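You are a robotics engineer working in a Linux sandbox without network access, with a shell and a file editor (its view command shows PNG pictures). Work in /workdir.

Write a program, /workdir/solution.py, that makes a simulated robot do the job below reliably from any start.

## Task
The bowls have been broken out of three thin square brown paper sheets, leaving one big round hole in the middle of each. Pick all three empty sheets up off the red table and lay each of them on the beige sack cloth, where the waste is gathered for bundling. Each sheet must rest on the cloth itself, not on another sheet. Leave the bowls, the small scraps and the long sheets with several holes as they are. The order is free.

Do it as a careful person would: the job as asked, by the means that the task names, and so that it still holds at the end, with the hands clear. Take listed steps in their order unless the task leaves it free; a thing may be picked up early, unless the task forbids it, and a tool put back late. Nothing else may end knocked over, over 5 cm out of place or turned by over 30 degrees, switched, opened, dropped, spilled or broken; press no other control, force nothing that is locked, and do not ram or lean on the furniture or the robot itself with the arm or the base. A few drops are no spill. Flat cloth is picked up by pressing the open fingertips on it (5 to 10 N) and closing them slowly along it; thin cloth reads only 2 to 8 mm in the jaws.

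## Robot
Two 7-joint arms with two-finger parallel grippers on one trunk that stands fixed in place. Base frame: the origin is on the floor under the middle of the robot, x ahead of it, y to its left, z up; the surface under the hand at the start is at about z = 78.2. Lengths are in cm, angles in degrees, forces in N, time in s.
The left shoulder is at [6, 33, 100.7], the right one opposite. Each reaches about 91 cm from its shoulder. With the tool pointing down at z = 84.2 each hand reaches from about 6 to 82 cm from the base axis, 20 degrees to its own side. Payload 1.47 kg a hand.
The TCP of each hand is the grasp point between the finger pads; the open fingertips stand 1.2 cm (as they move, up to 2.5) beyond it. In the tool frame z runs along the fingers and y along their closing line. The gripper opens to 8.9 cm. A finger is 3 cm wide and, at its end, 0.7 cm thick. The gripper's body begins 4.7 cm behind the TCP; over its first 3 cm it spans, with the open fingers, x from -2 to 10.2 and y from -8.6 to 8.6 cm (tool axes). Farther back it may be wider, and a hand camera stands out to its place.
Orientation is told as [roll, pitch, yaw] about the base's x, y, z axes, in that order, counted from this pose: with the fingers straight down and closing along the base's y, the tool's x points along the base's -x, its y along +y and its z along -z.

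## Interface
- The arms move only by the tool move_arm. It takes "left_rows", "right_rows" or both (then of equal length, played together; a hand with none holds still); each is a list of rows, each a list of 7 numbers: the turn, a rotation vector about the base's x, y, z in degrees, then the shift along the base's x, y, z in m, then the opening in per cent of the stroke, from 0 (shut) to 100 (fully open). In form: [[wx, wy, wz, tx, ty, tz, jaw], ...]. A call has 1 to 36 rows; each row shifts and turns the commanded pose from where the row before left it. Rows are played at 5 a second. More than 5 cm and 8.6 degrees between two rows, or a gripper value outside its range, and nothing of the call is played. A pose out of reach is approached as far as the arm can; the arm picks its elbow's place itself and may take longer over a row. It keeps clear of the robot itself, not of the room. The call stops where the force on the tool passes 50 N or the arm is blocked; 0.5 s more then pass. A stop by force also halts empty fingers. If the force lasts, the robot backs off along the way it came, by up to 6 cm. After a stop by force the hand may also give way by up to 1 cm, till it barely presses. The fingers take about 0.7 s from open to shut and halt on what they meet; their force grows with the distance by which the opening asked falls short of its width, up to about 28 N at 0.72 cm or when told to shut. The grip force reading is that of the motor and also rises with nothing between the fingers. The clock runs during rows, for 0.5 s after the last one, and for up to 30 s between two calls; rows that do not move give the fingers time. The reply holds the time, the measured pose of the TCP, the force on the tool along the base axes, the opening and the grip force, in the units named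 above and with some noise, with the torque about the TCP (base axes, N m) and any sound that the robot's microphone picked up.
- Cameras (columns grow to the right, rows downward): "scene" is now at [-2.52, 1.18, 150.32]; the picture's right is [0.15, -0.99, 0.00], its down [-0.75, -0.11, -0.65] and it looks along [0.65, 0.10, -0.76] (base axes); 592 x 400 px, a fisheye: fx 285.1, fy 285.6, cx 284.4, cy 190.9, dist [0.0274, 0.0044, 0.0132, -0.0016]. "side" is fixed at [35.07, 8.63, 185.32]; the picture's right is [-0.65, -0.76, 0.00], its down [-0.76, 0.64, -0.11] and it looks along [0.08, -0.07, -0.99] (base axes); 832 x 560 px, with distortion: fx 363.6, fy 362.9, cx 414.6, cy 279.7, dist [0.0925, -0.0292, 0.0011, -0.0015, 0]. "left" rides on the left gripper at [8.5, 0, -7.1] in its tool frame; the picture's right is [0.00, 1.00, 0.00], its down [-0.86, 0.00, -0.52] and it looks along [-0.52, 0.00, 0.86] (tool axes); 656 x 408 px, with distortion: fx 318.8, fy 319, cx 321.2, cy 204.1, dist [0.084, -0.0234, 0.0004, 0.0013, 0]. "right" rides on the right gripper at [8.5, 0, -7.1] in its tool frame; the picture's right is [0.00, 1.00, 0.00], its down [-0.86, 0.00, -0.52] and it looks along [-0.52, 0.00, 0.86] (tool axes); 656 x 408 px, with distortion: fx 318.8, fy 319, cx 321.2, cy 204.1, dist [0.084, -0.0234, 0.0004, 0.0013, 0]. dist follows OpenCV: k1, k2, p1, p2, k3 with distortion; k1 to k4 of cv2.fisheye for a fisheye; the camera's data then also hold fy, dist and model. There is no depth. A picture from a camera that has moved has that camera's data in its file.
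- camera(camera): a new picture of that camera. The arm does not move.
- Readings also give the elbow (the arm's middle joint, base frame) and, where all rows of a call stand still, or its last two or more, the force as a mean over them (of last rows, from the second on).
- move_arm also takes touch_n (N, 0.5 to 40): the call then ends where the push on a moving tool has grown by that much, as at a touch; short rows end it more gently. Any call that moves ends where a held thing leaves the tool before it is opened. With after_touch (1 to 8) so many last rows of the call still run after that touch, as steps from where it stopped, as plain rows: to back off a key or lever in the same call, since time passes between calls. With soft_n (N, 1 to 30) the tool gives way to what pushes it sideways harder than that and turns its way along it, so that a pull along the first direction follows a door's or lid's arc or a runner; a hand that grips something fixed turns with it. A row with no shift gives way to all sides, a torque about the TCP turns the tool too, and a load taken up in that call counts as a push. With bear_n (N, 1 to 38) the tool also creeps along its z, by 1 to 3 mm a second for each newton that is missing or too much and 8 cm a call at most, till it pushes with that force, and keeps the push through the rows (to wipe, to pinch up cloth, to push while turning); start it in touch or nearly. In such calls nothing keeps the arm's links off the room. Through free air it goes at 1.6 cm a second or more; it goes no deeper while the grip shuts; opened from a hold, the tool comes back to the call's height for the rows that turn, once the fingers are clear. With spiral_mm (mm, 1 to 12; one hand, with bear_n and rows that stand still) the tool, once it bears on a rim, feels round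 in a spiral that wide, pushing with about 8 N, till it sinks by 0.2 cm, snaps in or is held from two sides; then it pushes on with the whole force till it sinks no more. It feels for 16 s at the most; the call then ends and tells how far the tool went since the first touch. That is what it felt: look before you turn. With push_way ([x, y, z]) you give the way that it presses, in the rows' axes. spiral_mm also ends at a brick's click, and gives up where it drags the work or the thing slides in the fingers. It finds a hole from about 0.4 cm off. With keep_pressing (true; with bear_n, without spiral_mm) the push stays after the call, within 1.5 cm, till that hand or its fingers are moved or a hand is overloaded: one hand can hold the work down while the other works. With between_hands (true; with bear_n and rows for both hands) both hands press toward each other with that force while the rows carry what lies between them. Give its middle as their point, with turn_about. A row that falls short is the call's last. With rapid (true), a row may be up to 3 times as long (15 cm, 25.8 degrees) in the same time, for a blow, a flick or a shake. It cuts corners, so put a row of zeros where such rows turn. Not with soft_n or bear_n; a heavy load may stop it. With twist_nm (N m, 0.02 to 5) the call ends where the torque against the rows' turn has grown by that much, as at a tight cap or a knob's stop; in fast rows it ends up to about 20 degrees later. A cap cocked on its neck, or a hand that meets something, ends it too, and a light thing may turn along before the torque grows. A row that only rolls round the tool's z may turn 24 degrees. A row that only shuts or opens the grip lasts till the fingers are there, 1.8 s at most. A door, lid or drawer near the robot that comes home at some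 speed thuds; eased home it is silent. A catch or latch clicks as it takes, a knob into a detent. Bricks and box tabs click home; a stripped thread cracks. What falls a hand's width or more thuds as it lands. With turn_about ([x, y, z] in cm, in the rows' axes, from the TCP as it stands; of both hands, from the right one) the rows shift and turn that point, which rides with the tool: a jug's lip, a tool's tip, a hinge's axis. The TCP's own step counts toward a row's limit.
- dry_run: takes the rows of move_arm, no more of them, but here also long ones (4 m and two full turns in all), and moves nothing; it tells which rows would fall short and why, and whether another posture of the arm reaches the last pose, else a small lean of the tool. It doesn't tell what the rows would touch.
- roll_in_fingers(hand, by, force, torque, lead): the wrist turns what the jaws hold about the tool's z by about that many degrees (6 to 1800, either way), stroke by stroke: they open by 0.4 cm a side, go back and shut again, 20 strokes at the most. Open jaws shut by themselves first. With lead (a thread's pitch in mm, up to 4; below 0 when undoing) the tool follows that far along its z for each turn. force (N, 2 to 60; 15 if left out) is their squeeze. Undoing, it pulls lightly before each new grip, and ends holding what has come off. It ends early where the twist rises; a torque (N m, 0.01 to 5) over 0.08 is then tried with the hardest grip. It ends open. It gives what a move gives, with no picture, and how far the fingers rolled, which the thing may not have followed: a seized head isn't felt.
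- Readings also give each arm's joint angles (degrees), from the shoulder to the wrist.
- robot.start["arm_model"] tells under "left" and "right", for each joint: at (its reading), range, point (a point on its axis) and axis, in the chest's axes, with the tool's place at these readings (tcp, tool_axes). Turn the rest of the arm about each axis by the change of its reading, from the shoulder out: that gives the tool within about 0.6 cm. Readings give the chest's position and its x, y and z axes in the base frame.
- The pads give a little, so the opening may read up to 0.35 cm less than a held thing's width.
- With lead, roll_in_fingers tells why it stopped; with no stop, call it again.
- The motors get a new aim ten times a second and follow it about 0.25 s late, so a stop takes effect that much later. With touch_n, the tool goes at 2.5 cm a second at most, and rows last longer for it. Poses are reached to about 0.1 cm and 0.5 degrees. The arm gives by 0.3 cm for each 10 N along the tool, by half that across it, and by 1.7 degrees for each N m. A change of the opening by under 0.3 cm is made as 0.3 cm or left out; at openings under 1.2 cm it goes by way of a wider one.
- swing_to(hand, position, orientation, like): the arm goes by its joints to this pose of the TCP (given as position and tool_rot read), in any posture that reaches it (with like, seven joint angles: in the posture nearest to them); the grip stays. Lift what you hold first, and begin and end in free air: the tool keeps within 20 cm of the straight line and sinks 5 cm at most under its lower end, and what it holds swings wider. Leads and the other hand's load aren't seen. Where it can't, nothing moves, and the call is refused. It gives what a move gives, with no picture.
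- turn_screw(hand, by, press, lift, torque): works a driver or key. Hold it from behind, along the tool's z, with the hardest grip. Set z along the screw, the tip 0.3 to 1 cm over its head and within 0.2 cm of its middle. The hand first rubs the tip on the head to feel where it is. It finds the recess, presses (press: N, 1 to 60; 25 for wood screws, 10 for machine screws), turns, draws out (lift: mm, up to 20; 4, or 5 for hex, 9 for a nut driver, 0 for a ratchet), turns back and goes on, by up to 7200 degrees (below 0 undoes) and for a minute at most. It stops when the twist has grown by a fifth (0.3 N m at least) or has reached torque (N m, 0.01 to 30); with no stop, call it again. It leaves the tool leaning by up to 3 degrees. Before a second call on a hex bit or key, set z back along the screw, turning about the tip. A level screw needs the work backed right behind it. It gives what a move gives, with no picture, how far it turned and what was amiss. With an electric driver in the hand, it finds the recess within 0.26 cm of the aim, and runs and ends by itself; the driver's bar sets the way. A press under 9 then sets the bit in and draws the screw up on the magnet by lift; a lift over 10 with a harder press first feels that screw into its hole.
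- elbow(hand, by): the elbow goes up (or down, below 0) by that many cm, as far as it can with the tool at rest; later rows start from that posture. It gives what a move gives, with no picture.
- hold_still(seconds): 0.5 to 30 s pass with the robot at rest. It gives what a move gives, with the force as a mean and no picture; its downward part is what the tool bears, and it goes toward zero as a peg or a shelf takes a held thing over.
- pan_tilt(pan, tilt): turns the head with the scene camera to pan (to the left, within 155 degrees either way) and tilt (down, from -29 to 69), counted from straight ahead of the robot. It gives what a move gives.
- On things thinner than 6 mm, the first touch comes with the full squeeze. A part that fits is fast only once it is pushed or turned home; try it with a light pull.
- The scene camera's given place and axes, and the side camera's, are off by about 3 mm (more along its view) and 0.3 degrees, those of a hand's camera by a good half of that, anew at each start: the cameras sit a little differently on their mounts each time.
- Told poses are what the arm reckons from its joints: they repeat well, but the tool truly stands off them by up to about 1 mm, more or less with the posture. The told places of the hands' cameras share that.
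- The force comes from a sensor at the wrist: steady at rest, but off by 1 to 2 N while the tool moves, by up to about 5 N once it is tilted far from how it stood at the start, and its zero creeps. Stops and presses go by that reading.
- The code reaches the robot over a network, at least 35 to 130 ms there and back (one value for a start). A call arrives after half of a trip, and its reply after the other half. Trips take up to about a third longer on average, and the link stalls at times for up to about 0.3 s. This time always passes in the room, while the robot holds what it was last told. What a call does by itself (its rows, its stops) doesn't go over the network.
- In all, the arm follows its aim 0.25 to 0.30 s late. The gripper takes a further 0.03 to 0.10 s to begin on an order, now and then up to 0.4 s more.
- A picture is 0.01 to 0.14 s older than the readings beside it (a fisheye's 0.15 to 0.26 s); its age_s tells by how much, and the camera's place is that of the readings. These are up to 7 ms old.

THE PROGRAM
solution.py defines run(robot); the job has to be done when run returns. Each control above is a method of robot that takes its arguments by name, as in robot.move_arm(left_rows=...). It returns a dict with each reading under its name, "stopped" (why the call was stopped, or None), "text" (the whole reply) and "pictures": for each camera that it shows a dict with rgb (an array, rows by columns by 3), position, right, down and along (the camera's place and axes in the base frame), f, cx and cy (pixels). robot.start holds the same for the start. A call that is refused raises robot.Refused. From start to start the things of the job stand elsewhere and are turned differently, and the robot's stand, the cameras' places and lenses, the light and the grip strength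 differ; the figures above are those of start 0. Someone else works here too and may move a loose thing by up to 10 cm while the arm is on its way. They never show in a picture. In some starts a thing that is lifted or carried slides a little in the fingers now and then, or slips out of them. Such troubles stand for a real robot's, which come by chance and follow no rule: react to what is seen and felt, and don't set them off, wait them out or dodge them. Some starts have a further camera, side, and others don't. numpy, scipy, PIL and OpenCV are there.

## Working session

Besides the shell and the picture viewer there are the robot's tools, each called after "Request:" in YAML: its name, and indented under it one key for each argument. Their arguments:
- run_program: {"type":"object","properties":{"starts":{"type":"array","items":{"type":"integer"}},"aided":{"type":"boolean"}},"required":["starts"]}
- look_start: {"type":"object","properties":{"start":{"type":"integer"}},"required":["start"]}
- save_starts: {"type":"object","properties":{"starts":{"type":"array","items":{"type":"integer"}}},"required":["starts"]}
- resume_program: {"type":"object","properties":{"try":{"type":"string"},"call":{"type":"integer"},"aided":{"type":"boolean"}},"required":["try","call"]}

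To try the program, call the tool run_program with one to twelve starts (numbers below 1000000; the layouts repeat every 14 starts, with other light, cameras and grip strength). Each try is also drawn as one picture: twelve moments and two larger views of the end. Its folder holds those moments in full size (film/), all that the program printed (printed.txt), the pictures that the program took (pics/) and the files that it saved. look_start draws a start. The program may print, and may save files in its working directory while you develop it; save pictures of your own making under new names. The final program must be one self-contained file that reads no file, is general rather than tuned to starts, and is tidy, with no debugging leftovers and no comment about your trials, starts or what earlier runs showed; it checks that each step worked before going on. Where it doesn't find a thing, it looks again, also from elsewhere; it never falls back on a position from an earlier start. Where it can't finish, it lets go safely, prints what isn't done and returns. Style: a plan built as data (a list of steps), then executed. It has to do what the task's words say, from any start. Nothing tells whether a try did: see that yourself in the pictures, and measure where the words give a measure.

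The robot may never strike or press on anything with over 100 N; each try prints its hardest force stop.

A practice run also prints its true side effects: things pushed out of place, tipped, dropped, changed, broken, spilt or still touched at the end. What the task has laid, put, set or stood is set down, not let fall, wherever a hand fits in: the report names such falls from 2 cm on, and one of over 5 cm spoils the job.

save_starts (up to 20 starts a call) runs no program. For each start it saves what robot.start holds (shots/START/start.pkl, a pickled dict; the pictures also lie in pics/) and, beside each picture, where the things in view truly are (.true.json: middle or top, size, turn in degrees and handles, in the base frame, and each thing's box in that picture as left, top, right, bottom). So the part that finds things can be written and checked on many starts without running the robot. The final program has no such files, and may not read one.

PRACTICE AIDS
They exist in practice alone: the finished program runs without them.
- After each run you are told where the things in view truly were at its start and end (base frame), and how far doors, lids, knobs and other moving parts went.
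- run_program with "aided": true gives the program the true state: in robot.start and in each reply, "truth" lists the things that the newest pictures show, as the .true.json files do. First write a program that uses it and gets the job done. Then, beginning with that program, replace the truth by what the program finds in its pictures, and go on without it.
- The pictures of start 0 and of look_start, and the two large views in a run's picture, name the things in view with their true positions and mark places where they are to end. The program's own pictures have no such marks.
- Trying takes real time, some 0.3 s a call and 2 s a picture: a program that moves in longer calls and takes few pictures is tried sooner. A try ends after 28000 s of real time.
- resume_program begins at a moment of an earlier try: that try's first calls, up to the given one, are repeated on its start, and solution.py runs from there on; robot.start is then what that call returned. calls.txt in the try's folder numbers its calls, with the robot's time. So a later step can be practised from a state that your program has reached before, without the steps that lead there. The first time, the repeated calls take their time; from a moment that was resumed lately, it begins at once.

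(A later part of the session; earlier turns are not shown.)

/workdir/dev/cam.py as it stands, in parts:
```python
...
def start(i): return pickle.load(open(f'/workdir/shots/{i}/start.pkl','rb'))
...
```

Request:
run_program:
  starts: [0,1]
  aided: true

```text
start 0: the program ran to its end; ended at 331 s after 270 calls; force stops 0; side effects: pressed sheet on the floor; pressed sheet is still touched; picture: runs/009_start0/film.png
truly, at the start (base frame, cm): pressed paper sheet middle [36.5, 29.0, 78.5], turned -10.0 degrees; sack cloth middle [80.7, -20.9, 79.0], its own corners [[69.3, 10.0, 78.3], [54.2, -34.8, 78.5], [91.3, -52.5, 79.4], [107.5, -4.9, 78.8]], 94% lying open; pressed paper sheet middle [37.7, 7.7, 78.4], turned -177.0 degrees; pressed paper sheet middle [40.8, -17.6, 78.5], turned 107.0 degrees; paper offcut middle [61.3, 26.8, 78.7], turned -89.0 degrees; paper offcut middle [60.2, 32.3, 78.5], turned -90.0 degrees; paper offcut middle [64.6, 24.4, 78.5], turned -86.0 degrees; long paper trimming middle [63.6, 31.0, 79.2], its own corners [[56.8, 36.6, 79.0], [60.0, 32.0, 79.6], [71.0, 26.0, 78.5], [57.9, 37.5, 78.9]], 100% lying open; paper offcut middle [65.1, 28.7, 78.7], turned -90.0 degrees; paper offcut middle [62.4, 33.0, 78.7], turned -90.0 degrees; paper offcut middle [63.4, 32.4, 78.9], turned -89.0 degrees; paper offcut middle [62.0, 36.6, 80.9], turned -99.0 degrees; paper offcut middle [61.6, 37.9, 78.4], turned -90.0 degrees; paper offcut middle [70.4, 31.3, 80.6], turned -90.0 degrees; long paper trimming middle [74.6, 37.7, 81.6], its own corners [[73.2, 44.4, 80.7], [70.4, 33.7, 81.7], [76.2, 32.4, 82.0], [75.9, 41.2, 81.4]], 100% lying open; foil paper bowl middle [70.9, 41.2, 79.9], turned -60.0 degrees
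truly, at the end (base frame, cm): pressed paper sheet middle [10.5, -56.9, 0.3], turned 158.0 degrees; sack cloth middle [80.5, -20.9, 78.9], its own corners [[69.4, 10.1, 78.3], [53.7, -35.2, 78.5], [91.1, -52.6, 78.8], [107.6, -4.9, 78.8]], 95% lying open; pressed paper sheet middle [87.1, -35.8, 79.8], turned 162.0 degrees; pressed paper sheet middle [36.1, -3.6, 85.7], turned 101.0 degrees; kitchen scale tare button middle [34.4, 73.5, 80.1], slid to -0.0 (shut 0.0, open 0.2); kitchen scale middle [43.0, 79.0, 79.1], turned -90.0 degrees
truly, parts that move: kitchen scale tare button slides from 0 (shut) to 2 (open) mm: -0 at the start, -0 to -0 on the way, -0 at the end
(40.6,-17.5,78.5 y16 t0) [32.81, -6.0, 78.51]]  dry=71
      . 300.0 rS [42.51, -17.55, 97.29] [-0.1, 0.0, 0.1] F[0.6, -0.2, 0.1] w8.87 q[80, -24, -51, 130, -20, 67, -140]  
 300.0 measure_sheet [3.0] ->  P(40.6,-17.5,78.5 y14 t0) dry=71
      . 302.9 r [40.68, -17.48, 80.88] [-0.1, 0.0, 0.1] F[0.4, -0.2, 0.1] w8.87 q[89, 0, -65, 147, -1, 33, -155]  
      . 305.0 r [40.68, -17.49, 79.43] [0.0, 0.0, 0.0] F[0.6, -0.5, 0.9] w8.87 q[92, 6, -66, 147, 10, 31, -164] touch 
 305.0 enter_hole [right P(40.6,-17.5,78.5 y16 t0)] ->  table 78.23 dry=71
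      . 309.6 r [29.36, -5.93, 79.53] [0.2, -0.1, -0.1] F[1.5, -0.2, 3.1] w8.87 q[102, -3, -53, 152, -4, 29, -128]  
      . 311.2 r [30.64, -5.97, 81.5] [0.0, -0.1, 0.1] F[0.5, 0.1, -0.2] w8.87 q[100, -6, -53, 150, -8, 34, -126]  
      . 312.6 r [30.62, -5.97, 97.25] [0.1, -0.2, 0.1] F[0.0, -0.1, 0.4] w8.87 q[93, -27, -40, 136, -19, 67, -116]  
      . 313.5 rS [34.78, -5.97, 97.25] [-0.1, 0.1, 0.1] F[0.1, -0.2, 0.3] w8.87 q[94, -21, -46, 130, -17, 66, -123]  
      TRUTH right [((10.5, -56.9, 0.3), 158.0, 0), ((31.6, -8.0, 78.5), 109.0, 0), ((87.1, -35.8, 79.8), 162.0, 4)] [[80.5, -20.9, 78.9]]
 313.5 measure_sheet [4.0] ->  P(31.4,-7.9,78.5 y16 t0) dry=71
 313.5 slide [right [32.81, -6.0, 78.51]] ->  [-0.0, 29.4] dry=71
      . 319.5 r [19.92, -8.23, 87.07] [60.2, 0.0, -73.7] F[0.0, 0.4, -1.6] w3.94 q[11, -95, 78, 162, -117, -40, 110]  
      . 320.7 r [19.82, -8.11, 81.21] [60.2, -0.1, -73.7] F[-0.3, 0.7, -1.5] w4.01 q[13, -95, 93, 162, -108, -36, 116]  
      . 322.3 r [23.69, -7.08, 78.99] [59.7, 0.1, -73.9] F[0.3, 0.5, -1.6] w4.01 q[2, -85, 97, 166, -86, -23, 92]  
      . 324.7 r [23.37, -7.12, 83.85] [74.8, 0.0, -73.4] F[0.0, 0.4, -2.2] w1.16 q[14, -104, 101, 158, -114, -31, 130]  
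      . 325.7 r [23.4, -7.07, 83.85] [75.1, -0.1, -73.4] F[0.2, 0.5, -1.9] w0.24 q[14, -104, 101, 158, -114, -31, 130]  
      . 326.7 r [24.87, -7.18, 86.83] [75.1, -0.1, -73.4] F[-0.3, 0.5, -2.0] w0.24 q[10, -96, 94, 160, -119, -23, 125]  
 326.7 take [] ->   dry=72
      . 328.1 r [30.3, -1.29, 86.84] [75.0, -0.2, -80.5] F[-0.1, 0.4, -1.8] w0.24 q[-14, -98, 91, 144, -116, -24, 122]  
      . 328.9 r [30.27, -1.32, 86.82] [75.0, -0.2, -80.5] F[-0.1, 0.5, -2.0] w0.24 q[-14, -98, 91, 144, -116, -24, 122]  
Looking again: the right hand did not get there: out of reach
      . 330.5 r [27.06, -1.79, 87.67] [75.0, -0.2, -80.5] F[0.2, 0.2, -2.2] w0.24 q[-8, -111, 87, 146, -110, -39, 119]  
Not done: only 0 of 3 sheets lie on the cloth.

start 1: the program ran to its end; ended at 241 s after 204 calls; force stops 0; side effects: none; picture: runs/009_start1/film.png
truly, at the start (base frame, cm): pressed paper sheet middle [33.8, 31.7, 78.5], turned 104.0 degrees; sack cloth middle [75.7, -25.9, 79.0], its own corners [[64.3, 5.0, 78.3], [49.2, -39.8, 78.5], [86.3, -57.5, 79.4], [102.5, -9.9, 78.8]], 94% lying open; pressed paper sheet middle [33.0, 2.6, 78.4], turned -79.0 degrees; pressed paper sheet middle [35.4, -47.0, 78.5], turned -60.0 degrees; paper offcut middle [56.3, 21.8, 78.7], turned -89.0 degrees; paper offcut middle [59.6, 19.4, 78.5], turned -86.0 degrees; paper offcut middle [60.1, 23.7, 78.7], turned -90.0 degrees; long paper trimming middle [58.6, 26.0, 79.2], its own corners [[51.8, 31.6, 79.0], [55.0, 27.0, 79.6], [66.0, 21.0, 78.5], [52.9, 32.5, 78.9]], 100% lying open; paper offcut middle [55.2, 27.3, 78.5], turned -90.0 degrees; paper offcut middle [58.4, 27.4, 78.9], turned -89.0 degrees; paper offcut middle [57.4, 28.0, 78.7], turned -90.0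 degrees; paper offcut middle [65.4, 26.3, 80.6], turned -90.0 degrees; paper offcut middle [57.0, 31.6, 80.9], turned -99.0 degrees; paper offcut middle [56.6, 32.9, 78.4], turned -90.0 degrees; long paper trimming middle [69.6, 32.7, 81.6], its own corners [[68.2, 39.4, 80.7], [65.4, 28.7, 81.7], [71.2, 27.4, 82.0], [70.9, 36.2, 81.4]], 100% lying open; foil paper bowl middle [65.9, 36.2, 79.9], turned -60.0 degrees
truly, at the end (base frame, cm): pressed paper sheet middle [61.2, -34.1, 80.4], turned 74.0 degrees; sack cloth middle [75.6, -26.0, 78.9], its own corners [[64.3, 5.0, 78.3], [48.7, -40.5, 78.5], [86.3, -57.5, 78.9], [102.5, -9.9, 78.8]], 95% lying open; pressed paper sheet middle [80.3, -40.8, 80.1], turned -108.0 degrees; pressed paper sheet middle [26.8, -3.1, 78.5], turned -56.0 degrees; kitchen scale tare button middle [29.4, 68.5, 80.1], slid to -0.0 (shut 0.0, open 0.2); kitchen scale middle [38.0, 74.0, 79.1], turned -90.0 degrees; paper offcut middle [56.3, 21.8, 78.7], turned -89.0 degrees; paper offcut middle [59.6, 19.4, 78.5], turned -86.0 degrees; paper offcut middle [60.1, 23.7, 78.7], turned -90.0 degrees; paper offcut middle [55.2, 27.3, 78.5], turned -90.0 degrees; long paper trimming middle [58.6, 26.0, 79.2], its own corners [[51.8, 31.6, 79.0], [55.0, 27.0, 79.6], [66.0, 21.0, 78.5], [52.9, 32.5, 78.9]], 100% lying open
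truly, parts that move: kitchen scale tare button slides from 0 (shut) to 2 (open) mm: -0 at the start, -0 to -0 on the way, -0 at the end
 -0.1, -0.1] w8.89 q[92, -6, -36, 151, -6, 34, -118]  
      . 219.7 r [25.48, -2.95, 97.22] [0.1, -0.1, -0.4] F[-0.1, 0.1, 0.0] w8.84 q[90, -25, -29, 137, -13, 66, -111]  
      . 220.7 rS [29.79, -3.02, 97.27] [0.0, 0.0, 0.1] F[-0.1, 0.2, -0.1] w8.84 q[85, -20, -30, 133, -11, 64, -119]  
      TRUTH right [((26.1, -6.9, 78.5), -59.0, 0), ((61.2, -34.1, 80.4), 74.0, 2), ((80.3, -40.8, 80.1), -108.0, 5)] [[75.6, -26.0, 78.9]]
Looking again: the sheet is not where it was
      . 223.7 rS [18.07, -59.95, 107.97] [0.1, -0.1, 0.2] F[-0.1, -0.1, -0.1] w8.84 q[47, -88, -35, 122, -52, 133, -176]  
 223.7 look_from_head [] -> [[P(26.5,-6.8,78.5 y30 t0) P(63.6,-35.2,78.5 y-15 t0) P(83.4,-42.1,78.5 y-18 t0)] P(76.9,-26.3,78.8 y-21 t0 h20.4,25.5)]  dry=46
      . 226.2 rS [49.97, -26.11, 118.3] [-0.1, 0.1, 0.0] F[0.1, 0.2, -0.2] w8.89 q[99, -15, -76, 83, -15, 101, -159]  
 226.2 survey [] ->  laid [P(61.4,-34.2,79.4 y-16 t2) P(80.5,-40.8,79.5 y-18 t6)] waiting [P(26.5,-6.8,78.5 y30 t0)] cloth P(75.5,-26.1,78.8 y-20 t0 h20.1,24.8) edge [0.0, 24.44] gaps [1.8] margins [0.1, 0.9] dry=46
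 226.2 choose_slide [] -> [P(26.5,-6.8,78.5 y30 t0) [27.73, -3.0, 78.52]]  dry=50
      . 228.8 rS [28.55, -6.72, 97.29] [-0.1, -0.1, -0.1] F[0.0, -0.2, 0.0] w8.84 q[82, -28, -28, 139, -14, 66, -118]  
 228.8 measure_sheet [3.0] ->  P(25.7,-6.7,78.5 y31 t0) dry=50
      . 231.7 r [25.58, -6.73, 80.97] [0.0, 0.0, -0.1] F[-0.3, 0.1, 0.1] w8.84 q[83, -11, -32, 157, -11, 33, -119]  
      . 233.8 r [25.6, -6.72, 79.45] [0.0, 0.0, -0.1] F[0.1, -0.4, 0.9] w8.89 q[84, -8, -32, 158, -8, 29, -120] touch 
 233.8 enter_hole [right P(26.5,-6.8,78.5 y30 t0)] ->  table 78.25 dry=50
      . 237.2 r [24.36, -3.02, 79.42] [0.0, 0.0, 0.1] F[1.8, -0.7, 3.5] w8.89 q[86, -3, -28, 153, -3, 29, -120]  
      . 238.8 r [25.56, -3.07, 81.37] [0.2, 0.0, 0.0] F[-0.1, 0.0, 0.1] w8.84 q[85, -6, -28, 151, -4, 33, -120]  
      . 240.2 r [25.52, -3.06, 97.24] [0.2, 0.0, 0.0] F[-0.2, 0.1, 0.0] w8.84 q[83, -24, -24, 138, -10, 65, -114]  
      . 241.1 rS [29.76, -2.94, 97.26] [0.1, 0.1, -0.1] F[0.0, 0.2, 0.0] w8.84 q[82, -19, -28, 133, -10, 64, -120]  
      TRUTH right [((26.8, -3.1, 78.5), -56.0, 0), ((61.2, -34.1, 80.4), 74.0, 2), ((80.3, -40.8, 80.1), -108.0, 5)] [[75.6, -26.0, 78.9]]
 241.1 measure_sheet [4.0] ->  P(26.5,-2.8,78.5 y32 t0) dry=50
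 241.1 slide [right [27.73, -3.0, 78.52]] ->  [0.0, 24.3] dry=50
Looking again: the overhang cannot be gripped where it lies
Not done: only 2 of 3 sheets lie on the cloth.
```

```bash
cd /workdir; grep -v '^      \. ' runs/009_start0/printed.txt | cut -c1-260; echo; grep -v '^      \. ' runs/009_start1/printed.txt | grep -v TRUTH | cut -c1-260
```

```text
      TRUTH scene [((36.5, 29.0, 78.5), -10.0, 0), ((37.7, 7.7, 78.4), -177.0, 0), ((40.8, -17.6, 78.5), 107.0, 0)] [[80.7, -20.9, 79.0]]
   6.9 look_from_head [] -> [[P(36.2,29.4,78.4 y-10 t0) P(40.6,-17.5,78.4 y16 t0) P(37.3,8.0,78.5 y4 t0)] P(81.1,-20.7,78.7 y-20 t0 h20.2,25.0)]  dry=0
  10.0 survey [] ->  laid [] waiting [P(36.2,29.4,78.4 y-10 t0) P(40.6,-17.5,78.4 y16 t0) P(37.3,8.0,78.5 y4 t0)] cloth P(80.7,-20.4,78.7 y-20 t0 h19.9,24.6) edge [-0.0, 29.13] gaps [] margins [] dry=0
  10.0 choose_slide [] -> [P(37.3,8.0,78.5 y4 t0) [32.41, 6.0, 78.45]]  dry=1
  12.7 measure_sheet [3.0] ->  P(37.5,8.1,78.4 y2 t0) dry=1
  18.6 enter_hole [right P(37.3,8.0,78.5 y4 t0)] ->  table 78.21 dry=1
      TRUTH right [((32.8, 6.1, 78.4), -180.0, 0), ((36.5, 29.0, 78.5), -10.0, 0), ((40.8, -17.6, 78.5), 107.0, 0)] [[80.7, -20.9, 79.0]]
  25.4 measure_sheet [4.0] ->  P(32.6,6.4,78.5 y-0 t0) dry=1
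  25.4 slide [right [32.41, 6.0, 78.45]] ->  [-0.0, 29.42] dry=1
  37.6 take [] ->   dry=2
      TRUTH scene [((36.5, 29.0, 78.5), -10.0, 0), ((40.8, -17.6, 78.5), 107.0, 0), ((46.5, 3.5, 84.7), -180.0, 15)] [[80.7, -20.9, 79.0]]
  40.2 inspect [] ->  H(8.7,-0.4,-2) dry=2
  45.5 carry [P(85.8,-35.1,78.7 y-20 t0)] ->   dry=2
  56.3 lay [P(85.8,-35.1,78.7 y-20 t0)] ->   dry=2
      TRUTH scene [((36.5, 29.0, 78.5), -10.0, 0), ((40.8, -17.6, 78.5), 107.0, 0), ((87.1, -35.8, 79.8), 162.0, 4)] [[80.5, -20.9, 78.9]]
  63.0 look_from_head [] -> [[P(36.2,29.4,78.5 y-10 t0) P(40.6,-17.5,78.5 y16 t0) P(88.6,-36.0,78.5 y-17 t0)] P(80.6,-20.7,78.7 y-21 t0 h20.1,25.2)]  dry=2
  66.0 survey [] ->  laid [] waiting [P(89.1,-36.2,77.1 y-19 t1) P(36.2,29.4,78.5 y-10 t0) P(40.6,-17.5,78.5 y16 t0)] cloth P(80.4,-20.5,78.7 y-21 t0 h20.0,24.8) edge [-0.0, 29.42] gaps [] margins [] dry=2
  66.0 choose_slide [] -> [P(36.2,29.4,78.5 y-10 t0) [32.65, 24.0, 78.46]]  dry=8
  71.3 measure_sheet [3.0] ->  P(36.3,29.2,78.5 y-10 t0) dry=8
  75.5 enter_hole [left P(36.2,29.4,78.5 y-10 t0)] ->  table 78.26 dry=8
      TRUTH left [((31.2, 26.0, 78.5), -11.0, 0), ((40.8, -17.6, 78.5), 107.0, 0), ((87.1, -35.8, 79.8), 162.0, 4)] [[80.5, -20.9, 78.9]]
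  82.5 measure_sheet [4.0] ->  P(31.1,26.1,78.5 y-11 t0) dry=8
  82.5 slide [left [32.65, 24.0, 78.46]] ->  [-0.0, 29.48] dry=8
Looking again: the right hand did not get there: out of reach
 100.6 look_from_head [] -> [[P(30.9,26.3,78.5 y-11 t0) P(40.6,-17.5,78.5 y16 t0) P(88.6,-35.9,78.5 y-17 t0)] P(80.5,-20.7,78.8 y-22 t0 h20.1,25.2)]  dry=14
 104.4 survey [] ->  laid [] waiting [P(88.8,-36.1,77.5 y-19 t1) P(30.9,26.3,78.5 y-11 t0) P(40.6,-17.5,78.5 y16 t0)] cloth P(80.4,-20.4,78.8 y-21 t0 h20.0,24.7) edge [-0.0, 29.48] gaps [] margins [] dry=14
 104.4 choose_slide [] -> [P(30.9,26.3,78.5 y-11 t0) [32.71, 24.0, 78.51]]  dry=20
 109.7 measure_sheet [3.0] ->  P(31.0,26.1,78.5 y-10 t0) dry=20
 113.8 enter_hole [left P(30.9,26.3,78.5 y-11 t0)] ->  table 78.28 dry=20
      TRUTH left [((32.3, 24.3, 78.5), -11.0, 0), ((40.8, -17.6, 78.5), 107.0, 0), ((87.1, -35.8, 79.8), 162.0, 4)] [[80.5, -20.9, 78.9]]
 121.0 measure_sheet [4.0] ->  P(32.2,24.5,78.5 y-10 t0) dry=20
 121.0 slide [left [32.71, 24.0, 78.51]] ->  [-0.0, 29.48] dry=20
Looking again: the right hand did not get there: out of reach
 145.3 look_from_head [] -> [[P(32.0,24.6,78.5 y-10 t0) P(40.6,-17.5,78.5 y16 t0) P(88.6,-35.9,78.5 y-17 t0)] P(80.5,-20.7,78.8 y-21 t0 h20.2,25.2)]  dry=26
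 148.3 survey [] ->  laid [] waiting [P(89.0,-36.2,77.2 y-19 t1) P(32.0,24.6,78.5 y-10 t0) P(40.6,-17.5,78.5 y16 t0)] cloth P(80.3,-20.4,78.8 y-20 t0 h19.9,24.7) edge [-0.0, 29.48] gaps [] margins [] dry=26
 148.3 choose_slide [] -> [P(32.0,24.6,78.5 y-10 t0) [32.72, 24.0, 78.53]]  dry=32
 154.3 measure_sheet [3.0] ->  P(32.2,24.5,78.5 y-10 t0) dry=32
 158.5 enter_hole [left P(32.0,24.6,78.5 y-10 t0)] ->  table 78.26 dry=32
      TRUTH left [((32.2, 23.8, 78.5), -8.0, 0), ((40.8, -17.6, 78.5), 107.0, 0), ((87.1, -35.8, 79.8), 162.0, 4)] [[80.5, -20.9, 78.9]]
 166.3 measure_sheet [4.0] ->  P(32.1,24.0,78.5 y-8 t0) dry=32
 166.3 slide [left [32.72, 24.0, 78.53]] ->  [-0.0, 29.47] dry=32
Looking again: the right hand did not get there: out of reach
 188.6 look_from_head [] -> [[P(31.9,24.1,78.5 y-8 t0) P(40.6,-17.5,78.5 y16 t0) P(88.6,-35.9,78.5 y-17 t0)] P(80.4,-20.6,78.8 y-21 t0 h20.4,25.2)]  dry=38
 191.6 survey [] ->  laid [] waiting [P(89.0,-36.1,77.3 y-19 t1) P(31.9,24.1,78.5 y-8 t0) P(40.6,-17.5,78.5 y16 t0)] cloth P(80.3,-20.5,78.8 y-21 t0 h20.1,24.8) edge [-0.0, 29.47] gaps [] margins [] dry=38
 191.6 choose_slide [] -> [P(31.9,24.1,78.5 y-8 t0) [32.7, 24.0, 78.51]]  dry=44
 196.9 measure_sheet [3.0] ->  P(32.1,23.9,78.5 y-8 t0) dry=44
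 201.2 enter_hole [left P(31.9,24.1,78.5 y-8 t0)] ->  table 78.26 dry=44
      TRUTH left [((32.7, 23.7, 78.5), -7.0, 0), ((40.8, -17.6, 78.5), 107.0, 0), ((87.1, -35.8, 79.8), 162.0, 4)] [[80.5, -20.9, 78.9]]
 208.2 measure_sheet [4.0] ->  P(32.6,23.9,78.5 y-7 t0) dry=44
 208.2 slide [left [32.7, 24.0, 78.51]] ->  [-0.0, 29.47] dry=44
Looking again: the right hand did not get there: stopped in row 8 (right hand): the arm was blocked (forearm on something outside); the commanded pose is now the measured one
      TRUTH scene [((32.8, 22.7, 78.5), -3.0, 0), ((40.8, -17.6, 78.5), 107.0, 0), ((87.1, -35.8, 79.8), 162.0, 4)] [[80.5, -20.9, 78.9]]
 234.3 look_from_head [] -> [[P(32.6,22.9,78.5 y-3 t0) P(40.6,-17.5,78.5 y16 t0) P(88.7,-35.9,78.5 y-18 t0)] P(80.5,-20.6,78.8 y-22 t0 h20.2,25.1)]  dry=50
 238.1 survey [] ->  laid [] waiting [P(89.5,-36.7,76.6 y-22 t3) P(32.6,22.9,78.5 y-3 t0) P(40.6,-17.5,78.5 y16 t0)] cloth P(80.3,-20.6,78.8 y-21 t0 h20.0,24.8) edge [-0.0, 29.47] gaps [] margins [] dry=50
 238.1 choose_slide [] -> [P(32.6,22.9,78.5 y-3 t0) [32.71, 21.0, 78.51]]  dry=64
 244.8 measure_sheet [3.0] ->  P(32.7,22.8,78.5 y-3 t0) dry=64
 249.8 enter_hole [left P(32.6,22.9,78.5 y-3 t0)] ->  table 78.26 dry=64
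      TRUTH left [((32.9, 20.8, 78.5), -6.0, 0), ((40.8, -17.6, 78.5), 107.0, 0), ((87.1, -35.8, 79.8), 162.0, 4)] [[80.5, -20.9, 78.9]]
 256.8 measure_sheet [4.0] ->  P(32.8,20.9,78.5 y-6 t0) dry=64
 256.8 slide [left [32.71, 21.0, 78.51]] ->  [-0.0, 29.49] dry=64
 275.1 take [] ->   dry=70
Looking again: the right hand did not get there: out of reach
      TRUTH scene [((4.3, -52.2, 12.4), -142.0, 59), ((40.8, -17.6, 78.5), 107.0, 0), ((87.1, -35.8, 79.8), 162.0, 4)] [[80.5, -20.9, 78.9]]
      TRUTH scene [((10.5, -56.9, 0.3), 158.0, 0), ((40.8, -17.6, 78.5), 107.0, 0), ((87.1, -35.8, 79.8), 162.0, 4)] [[80.5, -20.9, 78.9]]
 294.1 look_from_head [] -> [[P(40.6,-17.5,78.5 y16 t0) P(88.6,-35.9,78.5 y-17 t0)] P(80.5,-20.7,78.8 y-22 t0 h20.1,25.2)]  dry=70
 297.8 survey [] ->  laid [] waiting [P(89.6,-36.6,76.6 y-22 t3) P(40.6,-17.5,78.5 y16 t0)] cloth P(80.5,-20.4,78.8 y-21 t0 h20.1,24.7) edge [-0.0, 29.49] gaps [] margins [] dry=70
 297.8 choose_slide [] -> [P(40.6,-17.5,78.5 y16 t0) [32.81, -6.0, 78.51]]  dry=71
 300.0 measure_sheet [3.0] ->  P(40.6,-17.5,78.5 y14 t0) dry=71
 305.0 enter_hole [right P(40.6,-17.5,78.5 y16 t0)] ->  table 78.23 dry=71
      TRUTH right [((10.5, -56.9, 0.3), 158.0, 0), ((31.6, -8.0, 78.5), 109.0, 0), ((87.1, -35.8, 79.8), 162.0, 4)] [[80.5, -20.9, 78.9]]
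 313.5 measure_sheet [4.0] ->  P(31.4,-7.9,78.5 y16 t0) dry=71
 313.5 slide [right [32.81, -6.0, 78.51]] ->  [-0.0, 29.4] dry=71
 326.7 take [] ->   dry=72
Looking again: the right hand did not get there: out of reach
Not done: only 0 of 3 sheets lie on the cloth.

   6.5 look_from_head [] -> [[P(34.2,32.2,78.4 y15 t0) P(35.9,-47.3,78.4 y29 t0) P(33.4,2.7,78.5 y11 t0)] P(77.3,-26.3,78.7 y-21 t0 h20.6,25.4)]  dry=0
   9.2 survey [] ->  laid [] waiting [P(34.2,32.2,78.4 y15 t0) P(35.9,-47.3,78.4 y29 t0) P(33.4,2.7,78.5 y11 t0)] cloth P(75.3,-25.8,78.7 y-21 t0 h19.9,24.5) edge [0.0, 24.75] gaps [] margins [] dry=0
   9.2 choose_slide [] -> [P(33.4,2.7,78.5 y11 t0) [28.05, 2.67, 78.45]]  dry=4
  11.7 measure_sheet [3.0] ->  P(32.6,2.6,78.4 y9 t0) dry=4
  16.8 enter_hole [right P(33.4,2.7,78.5 y11 t0)] ->  table 78.25 dry=4
  23.1 measure_sheet [4.0] ->  P(25.6,3.3,78.5 y22 t0) dry=4
  23.1 slide [right [28.05, 2.67, 78.45]] ->  [0.0, 24.28] dry=4
  38.2 take [] ->   dry=8
  40.9 inspect [] ->  H(10.0,3.1,2) dry=8
  46.1 carry [P(80.3,-40.5,78.7 y-21 t0)] ->   dry=8
  57.0 lay [P(80.3,-40.5,78.7 y-21 t0)] ->   dry=8
  63.9 look_from_head [] -> [[P(34.2,32.1,78.5 y15 t0) P(35.8,-47.3,78.5 y29 t0) P(83.4,-42.2,78.5 y-18 t0)] P(77.0,-26.3,78.8 y-22 t0 h20.3,25.4)]  dry=8
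  67.2 survey [] ->  laid [P(80.4,-40.7,79.2 y-18 t6)] waiting [P(34.2,32.1,78.5 y15 t0) P(35.8,-47.3,78.5 y29 t0)] cloth P(75.1,-25.7,78.8 y-20 t0 h19.9,24.7) edge [0.0, 24.28] gaps [] margins [0.3] dry=8
  67.2 choose_slide [] -> [P(34.2,32.1,78.5 y15 t0) [27.58, 21.0, 78.5]]  dry=16
  72.6 measure_sheet [3.0] ->  P(33.6,31.6,78.5 y15 t0) dry=16
  76.7 enter_hole [left P(34.2,32.1,78.5 y15 t0)] ->  table 78.25 dry=16
  84.7 measure_sheet [4.0] ->  P(25.5,23.8,78.5 y12 t0) dry=16
  84.7 slide [left [27.58, 21.0, 78.5]] ->  [0.0, 24.43] dry=16
Looking again: the overhang cannot be gripped where it lies
  86.7 look_from_head [] -> [[P(26.0,24.2,78.5 y12 t0) P(35.8,-47.3,78.5 y29 t0) P(83.4,-42.2,78.5 y-18 t0)] P(76.9,-26.3,78.8 y-22 t0 h20.4,25.4)]  dry=21
  89.4 survey [] ->  laid [P(80.4,-40.6,79.5 y-19 t6)] waiting [P(26.0,24.2,78.5 y12 t0) P(35.8,-47.3,78.5 y29 t0)] cloth P(75.6,-25.6,78.8 y-20 t0 h20.1,24.8) edge [0.0, 24.43] gaps [] margins [1.1] dry=21
  89.4 choose_slide [] -> [P(26.0,24.2,78.5 y12 t0) [27.74, 21.0, 78.5]]  dry=29
  94.1 measure_sheet [3.0] ->  P(25.5,23.8,78.5 y12 t0) dry=29
  98.5 enter_hole [left P(26.0,24.2,78.5 y12 t0)] ->  table 78.26 dry=29
 105.8 measure_sheet [4.0] ->  P(27.4,21.3,78.5 y13 t0) dry=29
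 105.8 slide [left [27.74, 21.0, 78.5]] ->  [0.0, 24.44] dry=29
 125.2 take [] ->   dry=33
 128.4 inspect [] ->  H(10.0,3.4,-0) dry=33
 133.1 carry [P(61.5,-33.2,78.8 y-20 t0)] ->   dry=33
 144.7 lay [P(61.5,-33.2,78.8 y-20 t0)] ->   dry=33
 151.7 look_from_head [] -> [[P(35.8,-47.2,78.5 y29 t0) P(63.6,-35.2,78.5 y-15 t0) P(83.4,-42.2,78.5 y-18 t0)] P(77.0,-26.3,78.8 y-22 t0 h20.3,25.4)]  dry=33
 154.9 survey [] ->  laid [P(61.2,-34.1,79.4 y-16 t2) P(80.3,-40.7,79.3 y-18 t6)] waiting [P(35.8,-47.2,78.5 y29 t0)] cloth P(75.0,-25.7,78.8 y-20 t0 h19.9,24.6) edge [0.0, 24.44] gaps [1.9] margins [0.1, 0.4] dry=33
 154.9 choose_slide [] -> [P(35.8,-47.2,78.5 y29 t0) [27.73, -3.0, 78.51]]  dry=38
 158.2 measure_sheet [3.0] ->  P(35.0,-46.8,78.5 y29 t0) dry=38
 162.3 enter_hole [right P(35.8,-47.2,78.5 y29 t0)] ->  table 78.27 dry=38
Looking again: the sheet is not where it was
 179.7 look_from_head [] -> [[P(35.9,-31.8,78.5 y28 t0) P(63.6,-35.1,78.5 y-15 t0) P(83.4,-42.1,78.5 y-18 t0)] P(77.0,-26.4,78.8 y-22 t0 h20.3,25.5)]  dry=38
 182.2 survey [] ->  laid [P(61.2,-34.2,79.3 y-16 t2) P(80.2,-40.8,79.3 y-18 t6)] waiting [P(35.9,-31.8,78.5 y28 t0)] cloth P(74.9,-26.0,78.8 y-21 t0 h19.9,24.7) edge [0.0, 24.44] gaps [1.8] margins [0.2, 0.3] dry=38
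 182.2 choose_slide [] -> [P(35.9,-31.8,78.5 y28 t0) [27.73, -3.0, 78.52]]  dry=42
 184.8 measure_sheet [3.0] ->  P(34.9,-31.5,78.5 y27 t0) dry=42
 188.9 enter_hole [right P(35.9,-31.8,78.5 y28 t0)] ->  table 78.26 dry=42
Looking again: the sheet is not where it was
 202.9 look_from_head [] -> [[P(29.1,-16.0,78.5 y30 t0) P(63.6,-35.2,78.5 y-15 t0) P(83.4,-42.2,78.5 y-18 t0)] P(76.8,-26.3,78.8 y-22 t0 h20.6,25.5)]  dry=42
 205.5 survey [] ->  laid [P(61.2,-34.2,79.4 y-16 t2) P(80.3,-40.9,79.3 y-18 t6)] waiting [P(29.1,-16.0,78.5 y30 t0)] cloth P(75.2,-26.0,78.8 y-21 t0 h20.1,24.8) edge [0.0, 24.44] gaps [1.9] margins [0.1, 0.7] dry=42
 205.5 choose_slide [] -> [P(29.1,-16.0,78.5 y30 t0) [27.73, -3.0, 78.51]]  dry=46
 208.1 measure_sheet [3.0] ->  P(28.4,-15.9,78.5 y30 t0) dry=46
 212.3 enter_hole [right P(29.1,-16.0,78.5 y30 t0)] ->  table 78.27 dry=46
Looking again: the sheet is not where it was
 223.7 look_from_head [] -> [[P(26.5,-6.8,78.5 y30 t0) P(63.6,-35.2,78.5 y-15 t0) P(83.4,-42.1,78.5 y-18 t0)] P(76.9,-26.3,78.8 y-21 t0 h20.4,25.5)]  dry=46
 226.2 survey [] ->  laid [P(61.4,-34.2,79.4 y-16 t2) P(80.5,-40.8,79.5 y-18 t6)] waiting [P(26.5,-6.8,78.5 y30 t0)] cloth P(75.5,-26.1,78.8 y-20 t0 h20.1,24.8) edge [0.0, 24.44] gaps [1.8] margins [0.1, 0.9] dry=46
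 226.2 choose_slide [] -> [P(26.5,-6.8,78.5 y30 t0) [27.73, -3.0, 78.52]]  dry=50
 228.8 measure_sheet [3.0] ->  P(25.7,-6.7,78.5 y31 t0) dry=50
 233.8 enter_hole [right P(26.5,-6.8,78.5 y30 t0)] ->  table 78.25 dry=50
 241.1 measure_sheet [4.0] ->  P(26.5,-2.8,78.5 y32 t0) dry=50
 241.1 slide [right [27.73, -3.0, 78.52]] ->  [0.0, 24.3] dry=50
Looking again: the overhang cannot be gripped where it lies
Not done: only 2 of 3 sheets lie on the cloth.
```

```bash
cd /workdir; grep -A6 'enter_hole' runs/009_start1/printed.txt | grep -v '^--' | cut -c1-200 | awk '/enter_hole/{c=0} {c++; if(c<=2 || /TRUTH/) print}'; grep -B7 'out of reach\|blocked (' runs/009_start0/printed.txt | cut -c1-190 | head -48
```

```text
  16.8 enter_hole [right P(33.4,2.7,78.5 y11 t0)] ->  table 78.25 dry=4
      . 18.9 r [24.63, 2.62, 79.44] [0.0, 0.0, 0.1] F[0.1, 0.2, 0.2] w8.89 q[81, 6, -18, 143, 4, 32, -120]  
      TRUTH right [((25.9, 3.4, 78.4), -66.0, 0), ((33.8, 31.7, 78.5), 104.0, 0), ((35.4, -47.0, 78.5), -60.0, 0)] [[75.7, -25.9, 79.0]]
  76.7 enter_hole [left P(34.2,32.1,78.5 y15 t0)] ->  table 78.25 dry=16
      . 80.8 l [24.15, 20.96, 79.54] [-0.3, -0.2, 0.2] F[1.0, 0.3, 3.2] w8.92 q[70, -44, -53, 176, -50, 46, -114]  
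      TRUTH left [((25.7, 23.9, 78.5), 102.0, 0), ((35.4, -47.0, 78.5), -60.0, 0), ((80.3, -40.8, 80.1), -108.0, 5)] [[75.6, -25.9, 78.9]]
  98.5 enter_hole [left P(26.0,24.2,78.5 y12 t0)] ->  table 78.26 dry=29
      . 101.9 l [24.4, 21.02, 79.42] [0.0, -0.2, -0.4] F[1.7, 0.0, 3.5] w8.89 q[64, -39, -45, 176, -42, 42, -120]  
      TRUTH left [((27.6, 21.4, 78.5), 103.0, 0), ((35.4, -47.0, 78.5), -60.0, 0), ((80.3, -40.8, 80.1), -108.0, 5)] [[75.6, -25.9, 78.9]]
 162.3 enter_hole [right P(35.8,-47.2,78.5 y29 t0)] ->  table 78.27 dry=38
      . 170.2 r [34.92, -4.29, 79.42] [0.0, 0.0, -0.2] F[-0.6, -1.8, 3.3] w8.92 q[144, -40, -100, 137, -56, 51, -95]  
      TRUTH right [((35.4, -31.7, 78.5), -61.0, 0), ((61.2, -34.1, 80.4), 74.0, 2), ((80.3, -40.8, 80.1), -108.0, 5)] [[75.6, -26.0, 78.9]]
 188.9 enter_hole [right P(35.9,-31.8,78.5 y28 t0)] ->  table 78.26 dry=42
      . 196.2 r [24.36, -3.02, 79.5] [-0.2, -0.1, 0.0] F[1.1, 0.1, 3.0] w8.92 q[138, -13, -82, 152, -25, 32, -103]  
      TRUTH right [((28.8, -16.1, 78.5), -59.0, 0), ((61.2, -34.1, 80.4), 74.0, 2), ((80.3, -40.8, 80.1), -108.0, 5)] [[75.6, -26.0, 78.9]]
 212.3 enter_hole [right P(29.1,-16.0,78.5 y30 t0)] ->  table 78.27 dry=46
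      . 216.8 r [24.34, -2.91, 79.48] [0.2, -0.1, -0.3] F[1.3, -0.3, 3.1] w8.92 q[94, -3, -36, 153, -3, 29, -119]  
      TRUTH right [((26.1, -6.9, 78.5), -59.0, 0), ((61.2, -34.1, 80.4), 74.0, 2), ((80.3, -40.8, 80.1), -108.0, 5)] [[75.6, -26.0, 78.9]]
 233.8 enter_hole [right P(26.5,-6.8,78.5 y30 t0)] ->  table 78.25 dry=50
      . 237.2 r [24.36, -3.02, 79.42] [0.0, 0.0, 0.1] F[1.8, -0.7, 3.5] w8.89 q[86, -3, -28, 153, -3, 29, -120]  
      TRUTH right [((26.8, -3.1, 78.5), -56.0, 0), ((61.2, -34.1, 80.4), 74.0, 2), ((80.3, -40.8, 80.1), -108.0, 5)] [[75.6, -26.0, 78.9]]
      . 82.5 lS [34.67, 23.99, 97.23] [0.0, 0.0, 0.0] F[-0.5, -0.4, 0.4] w8.87 q[79, -55, -47, 144, -37, 82, -127]  
      TRUTH left [((31.2, 26.0, 78.5), -11.0, 0), ((40.8, -17.6, 78.5), 107.0, 0), ((87.1, -35.8, 79.8), 162.0, 4)] [[80.5, -20.9, 78.9]]
  82.5 measure_sheet [4.0] ->  P(31.1,26.1,78.5 y-11 t0) dry=8
  82.5 slide [left [32.65, 24.0, 78.46]] ->  [-0.0, 29.48] dry=8
      . 84.5 lS [17.95, 60.06, 108.02] [0.0, -0.2, 0.1] F[-0.7, -0.3, 0.2] w8.87 q[47, -88, -35, 122, -52, 133, -175]  
      . 91.3 r [38.22, 22.12, 95.05] [57.6, 0.3, -10.7] F[0.4, 1.2, -0.7] w4.15 q[175, -42, -103, 123, 47, -18, -175]  
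      . 92.9 r [25.25, 16.66, 88.01] [59.8, 0.4, -10.7] F[0.3, 0.6, -0.8] w4.15 q[175, -69, -95, 147, 31, -55, -175]  
Looking again: the right hand did not get there: out of reach
--
 121.0 slide [left [32.71, 24.0, 78.51]] ->  [-0.0, 29.48] dry=20
      . 123.8 lS [18.09, 59.91, 108.04] [0.0, 0.0, 0.0] F[-0.8, -0.4, -0.3] w8.87 q[47, -88, -35, 122, -52, 133, -175]  
      . 129.6 r [39.67, 21.96, 94.86] [58.0, 0.1, -10.2] F[0.3, 0.6, -0.8] w4.05 q[176, -38, -114, 126, 3, -15, -134]  
      . 132.0 r [24.82, 14.51, 87.24] [60.0, -0.1, -10.1] F[0.2, 0.9, -0.9] w4.05 q[175, -52, -105, 154, 15, -50, -151]  
      . 134.2 r [24.76, 14.42, 81.3] [60.0, -0.1, -10.1] F[0.1, 0.9, -0.7] w4.05 q[175, -79, -107, 150, 16, -60, -175]  
      . 135.0 r [24.78, 14.41, 81.3] [60.0, -0.1, -10.1] F[0.4, 0.9, -1.0] w4.05 q[175, -79, -107, 150, 16, -60, -175]  
      . 135.8 r [24.77, 14.41, 81.3] [60.0, -0.1, -10.1] F[0.4, 0.8, -0.8] w4.05 q[175, -79, -107, 150, 16, -60, -175]  
Looking again: the right hand did not get there: out of reach
--
 166.3 slide [left [32.72, 24.0, 78.53]] ->  [-0.0, 29.47] dry=32
      . 168.3 lS [17.96, 60.02, 108.03] [0.0, -0.4, 0.0] F[-1.0, -0.4, -0.4] w8.87 q[47, -89, -35, 122, -52, 133, -175]  
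      . 173.8 r [39.61, 22.66, 94.81] [58.9, 0.2, -8.2] F[0.1, 0.8, -1.2] w3.94 q[176, -40, -119, 124, -18, -14, -116]  
      . 176.2 r [25.19, 13.75, 87.26] [59.8, -0.2, -8.6] F[0.6, 1.1, -1.3] w3.94 q[176, -42, -112, 156, 2, -46, -136]  
      . 178.4 r [24.95, 13.6, 81.28] [60.2, -0.1, -7.8] F[0.3, 0.6, -0.6] w3.94 q[175, -68, -113, 152, 7, -54, -163]  
      . 179.6 r [25.35, 15.48, 80.09] [60.1, 0.2, -8.0] F[0.1, 0.8, -0.8] w3.94 q[175, -79, -109, 147, 13, -55, -175]  
      . 180.4 r [25.36, 15.47, 80.11] [60.1, 0.2, -8.0] F[0.3, 0.5, -0.8] w3.94 q[175, -78, -109, 147, 13, -55, -175]  
Looking again: the right hand did not get there: out of reach
--
      TRUTH left [((32.7, 23.7, 78.5), -7.0, 0), ((40.8, -17.6, 78.5), 107.0, 0), ((87.1, -35.8, 79.8), 162.0, 4)] [[80.5, -20.9, 78.9]]
 208.2 measure_sheet [4.0] ->  P(32.6,23.9,78.5 y-7 t0) dry=44
 208.2 slide [left [32.7, 24.0, 78.51]] ->  [-0.0, 29.47] dry=44
      . 210.3 lS [17.99, 60.02, 107.96] [0.0, 0.1, -0.1] F[-1.1, -0.2, -0.2] w8.87 q[47, -88, -35, 122, -52, 133, -176]  
      . 219.0 r [25.89, 13.44, 87.21] [59.9, -0.1, -6.6] F[0.4, 1.0, -1.0] w3.94 q[146, -88, -100, 144, -140, 34, -38]  
      . 221.1 r [25.73, 13.33, 81.31] [59.9, 0.0, -7.1] F[0.3, 0.8, -0.9] w3.94 q[146, -94, -108, 141, -152, 33, -36]  
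      . 222.6 r [26.26, 17.33, 78.92] [59.9, 0.0, -6.5] F[0.0, 1.0, -0.7] w3.94 q[155, -98, -109, 132, -154, 33, -36]  
      . 225.5 r [26.68, 16.99, 83.11] [69.6, -1.4, -7.0] F[0.6, 0.9, -1.2] w1.5 q[151, -100, -108, 134, -165, 29, -30] stopped in row 8 (right hand): the arm was blocked (forearm on somethin
Looking again: the right hand did not get there: stopped in row 8 (right hand): the arm was blocked (forearm on something outside); the commanded pose is now the measured one
--
      . 269.4 r [26.54, 14.18, 79.02] [59.9, 0.2, -5.7] F[0.5, 0.9, -0.7] w4.01 q[175, -68, -118, 149, 0, -49, -161]  
      . 273.1 r [26.51, 14.0, 83.77] [75.2, -0.2, -5.6] F[0.6, 0.9, -0.9] w1.12 q[168, -79, -119, 151, -19, -53, -162]  
      . 274.1 r [26.51, 14.0, 83.77] [75.2, -0.2, -5.6] F[0.6, 0.6, -0.9] w0.24 q[168, -79, -119, 151, -19, -53, -162]  
      . 275.1 r [28.08, 13.84, 86.96] [75.2, -0.2, -5.5] F[0.5, 1.2, -0.9] w0.24 q[164, -73, -114, 152, -16, -49, -158]  
 275.1 take [] ->   dry=70
      . 276.9 r [31.12, 12.42, 86.96] [74.9, 0.3, -30.4] F[0.3, 0.6, -1.9] w0.24 q[175, -92, -105, 148, 1, -83, -175]  
      . 277.6 r [31.22, 12.33, 86.95] [74.9, 0.3, -30.9] F[0.2, 0.7, -1.4] w0.24 q[175, -92, -105, 148, 1, -84, -175]  
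Looking again: the right hand did not get there: out of reach
--
      . 322.3 r [23.69, -7.08, 78.99] [59.7, 0.1, -73.9] F[0.3, 0.5, -1.6] w4.01 q[2, -85, 97, 166, -86, -23, 92]  
      . 324.7 r [23.37, -7.12, 83.85] [74.8, 0.0, -73.4] F[0.0, 0.4, -2.2] w1.16 q[14, -104, 101, 158, -114, -31, 130]  
```

```bash
cd /workdir; python3 - <<'E'
import pickle,numpy as np
np.set_printoptions(precision=2,suppress=True)
s=pickle.load(open('/workdir/shots/0/start.pkl','rb'))
for k,v in s['arm_model']['right'].items(): print(k,np.array(v).tolist())
print(s['arm_model'].keys()); print([k for k in s])
E
grep -n 'bear_n' runs/009_start1/calls.txt | cut -c1-400
```

```text
at [78.58, -34.96, -43.68, 117.16, -23.27, 89.68, -139.35]
range [[-175.0, 175.0], [-116.0, 118.0], [-175.0, 175.0], [-3.0, 181.0], [-175.0, 175.0], [-95.0, 178.0], [-175.0, 175.0]]
point [[6.0, -33.0, 0.0], [6.0, -33.0, 0.0], [2.67, -49.46, 24.01], [6.85, -47.12, 26.19], [34.85, -27.11, 33.12], [34.85, -27.11, 33.12], [40.61, -22.15, 23.42]]
axis [[0.0, 0.0, 1.0], [-0.9802, 0.198, 0.0], [-0.1135, -0.5617, 0.8195], [-0.5968, 0.698, 0.3957], [0.7586, 0.6516, -0.0054], [-0.6516, 0.7586, 0.0007], [-0.0004, 0.0006, -1.0]]
slides [False, False, False, False, False, False, False]
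tcp [40.61, -22.14, 8.44]
tool_axes [[-1.0, -0.0002, 0.0004], [-0.0002, 1.0, 0.0006], [-0.0004, 0.0006, -1.0]]
dict_keys(['left', 'right'])
['stopped', 'text', 'clock', 'left_position', 'left_tool_rot', 'left_force', 'left_torque', 'left_gripper_width', 'left_grasp_force', 'left_joint angles', 'left_elbow', 'right_position', 'right_tool_rot', 'right_force', 'right_torque', 'right_gripper_width', 'right_grasp_force', 'right_joint angles', 'right_elbow', 'chest position', 'chest axes', 'head pan, tilt', 'pictures', 'arm_model']
```

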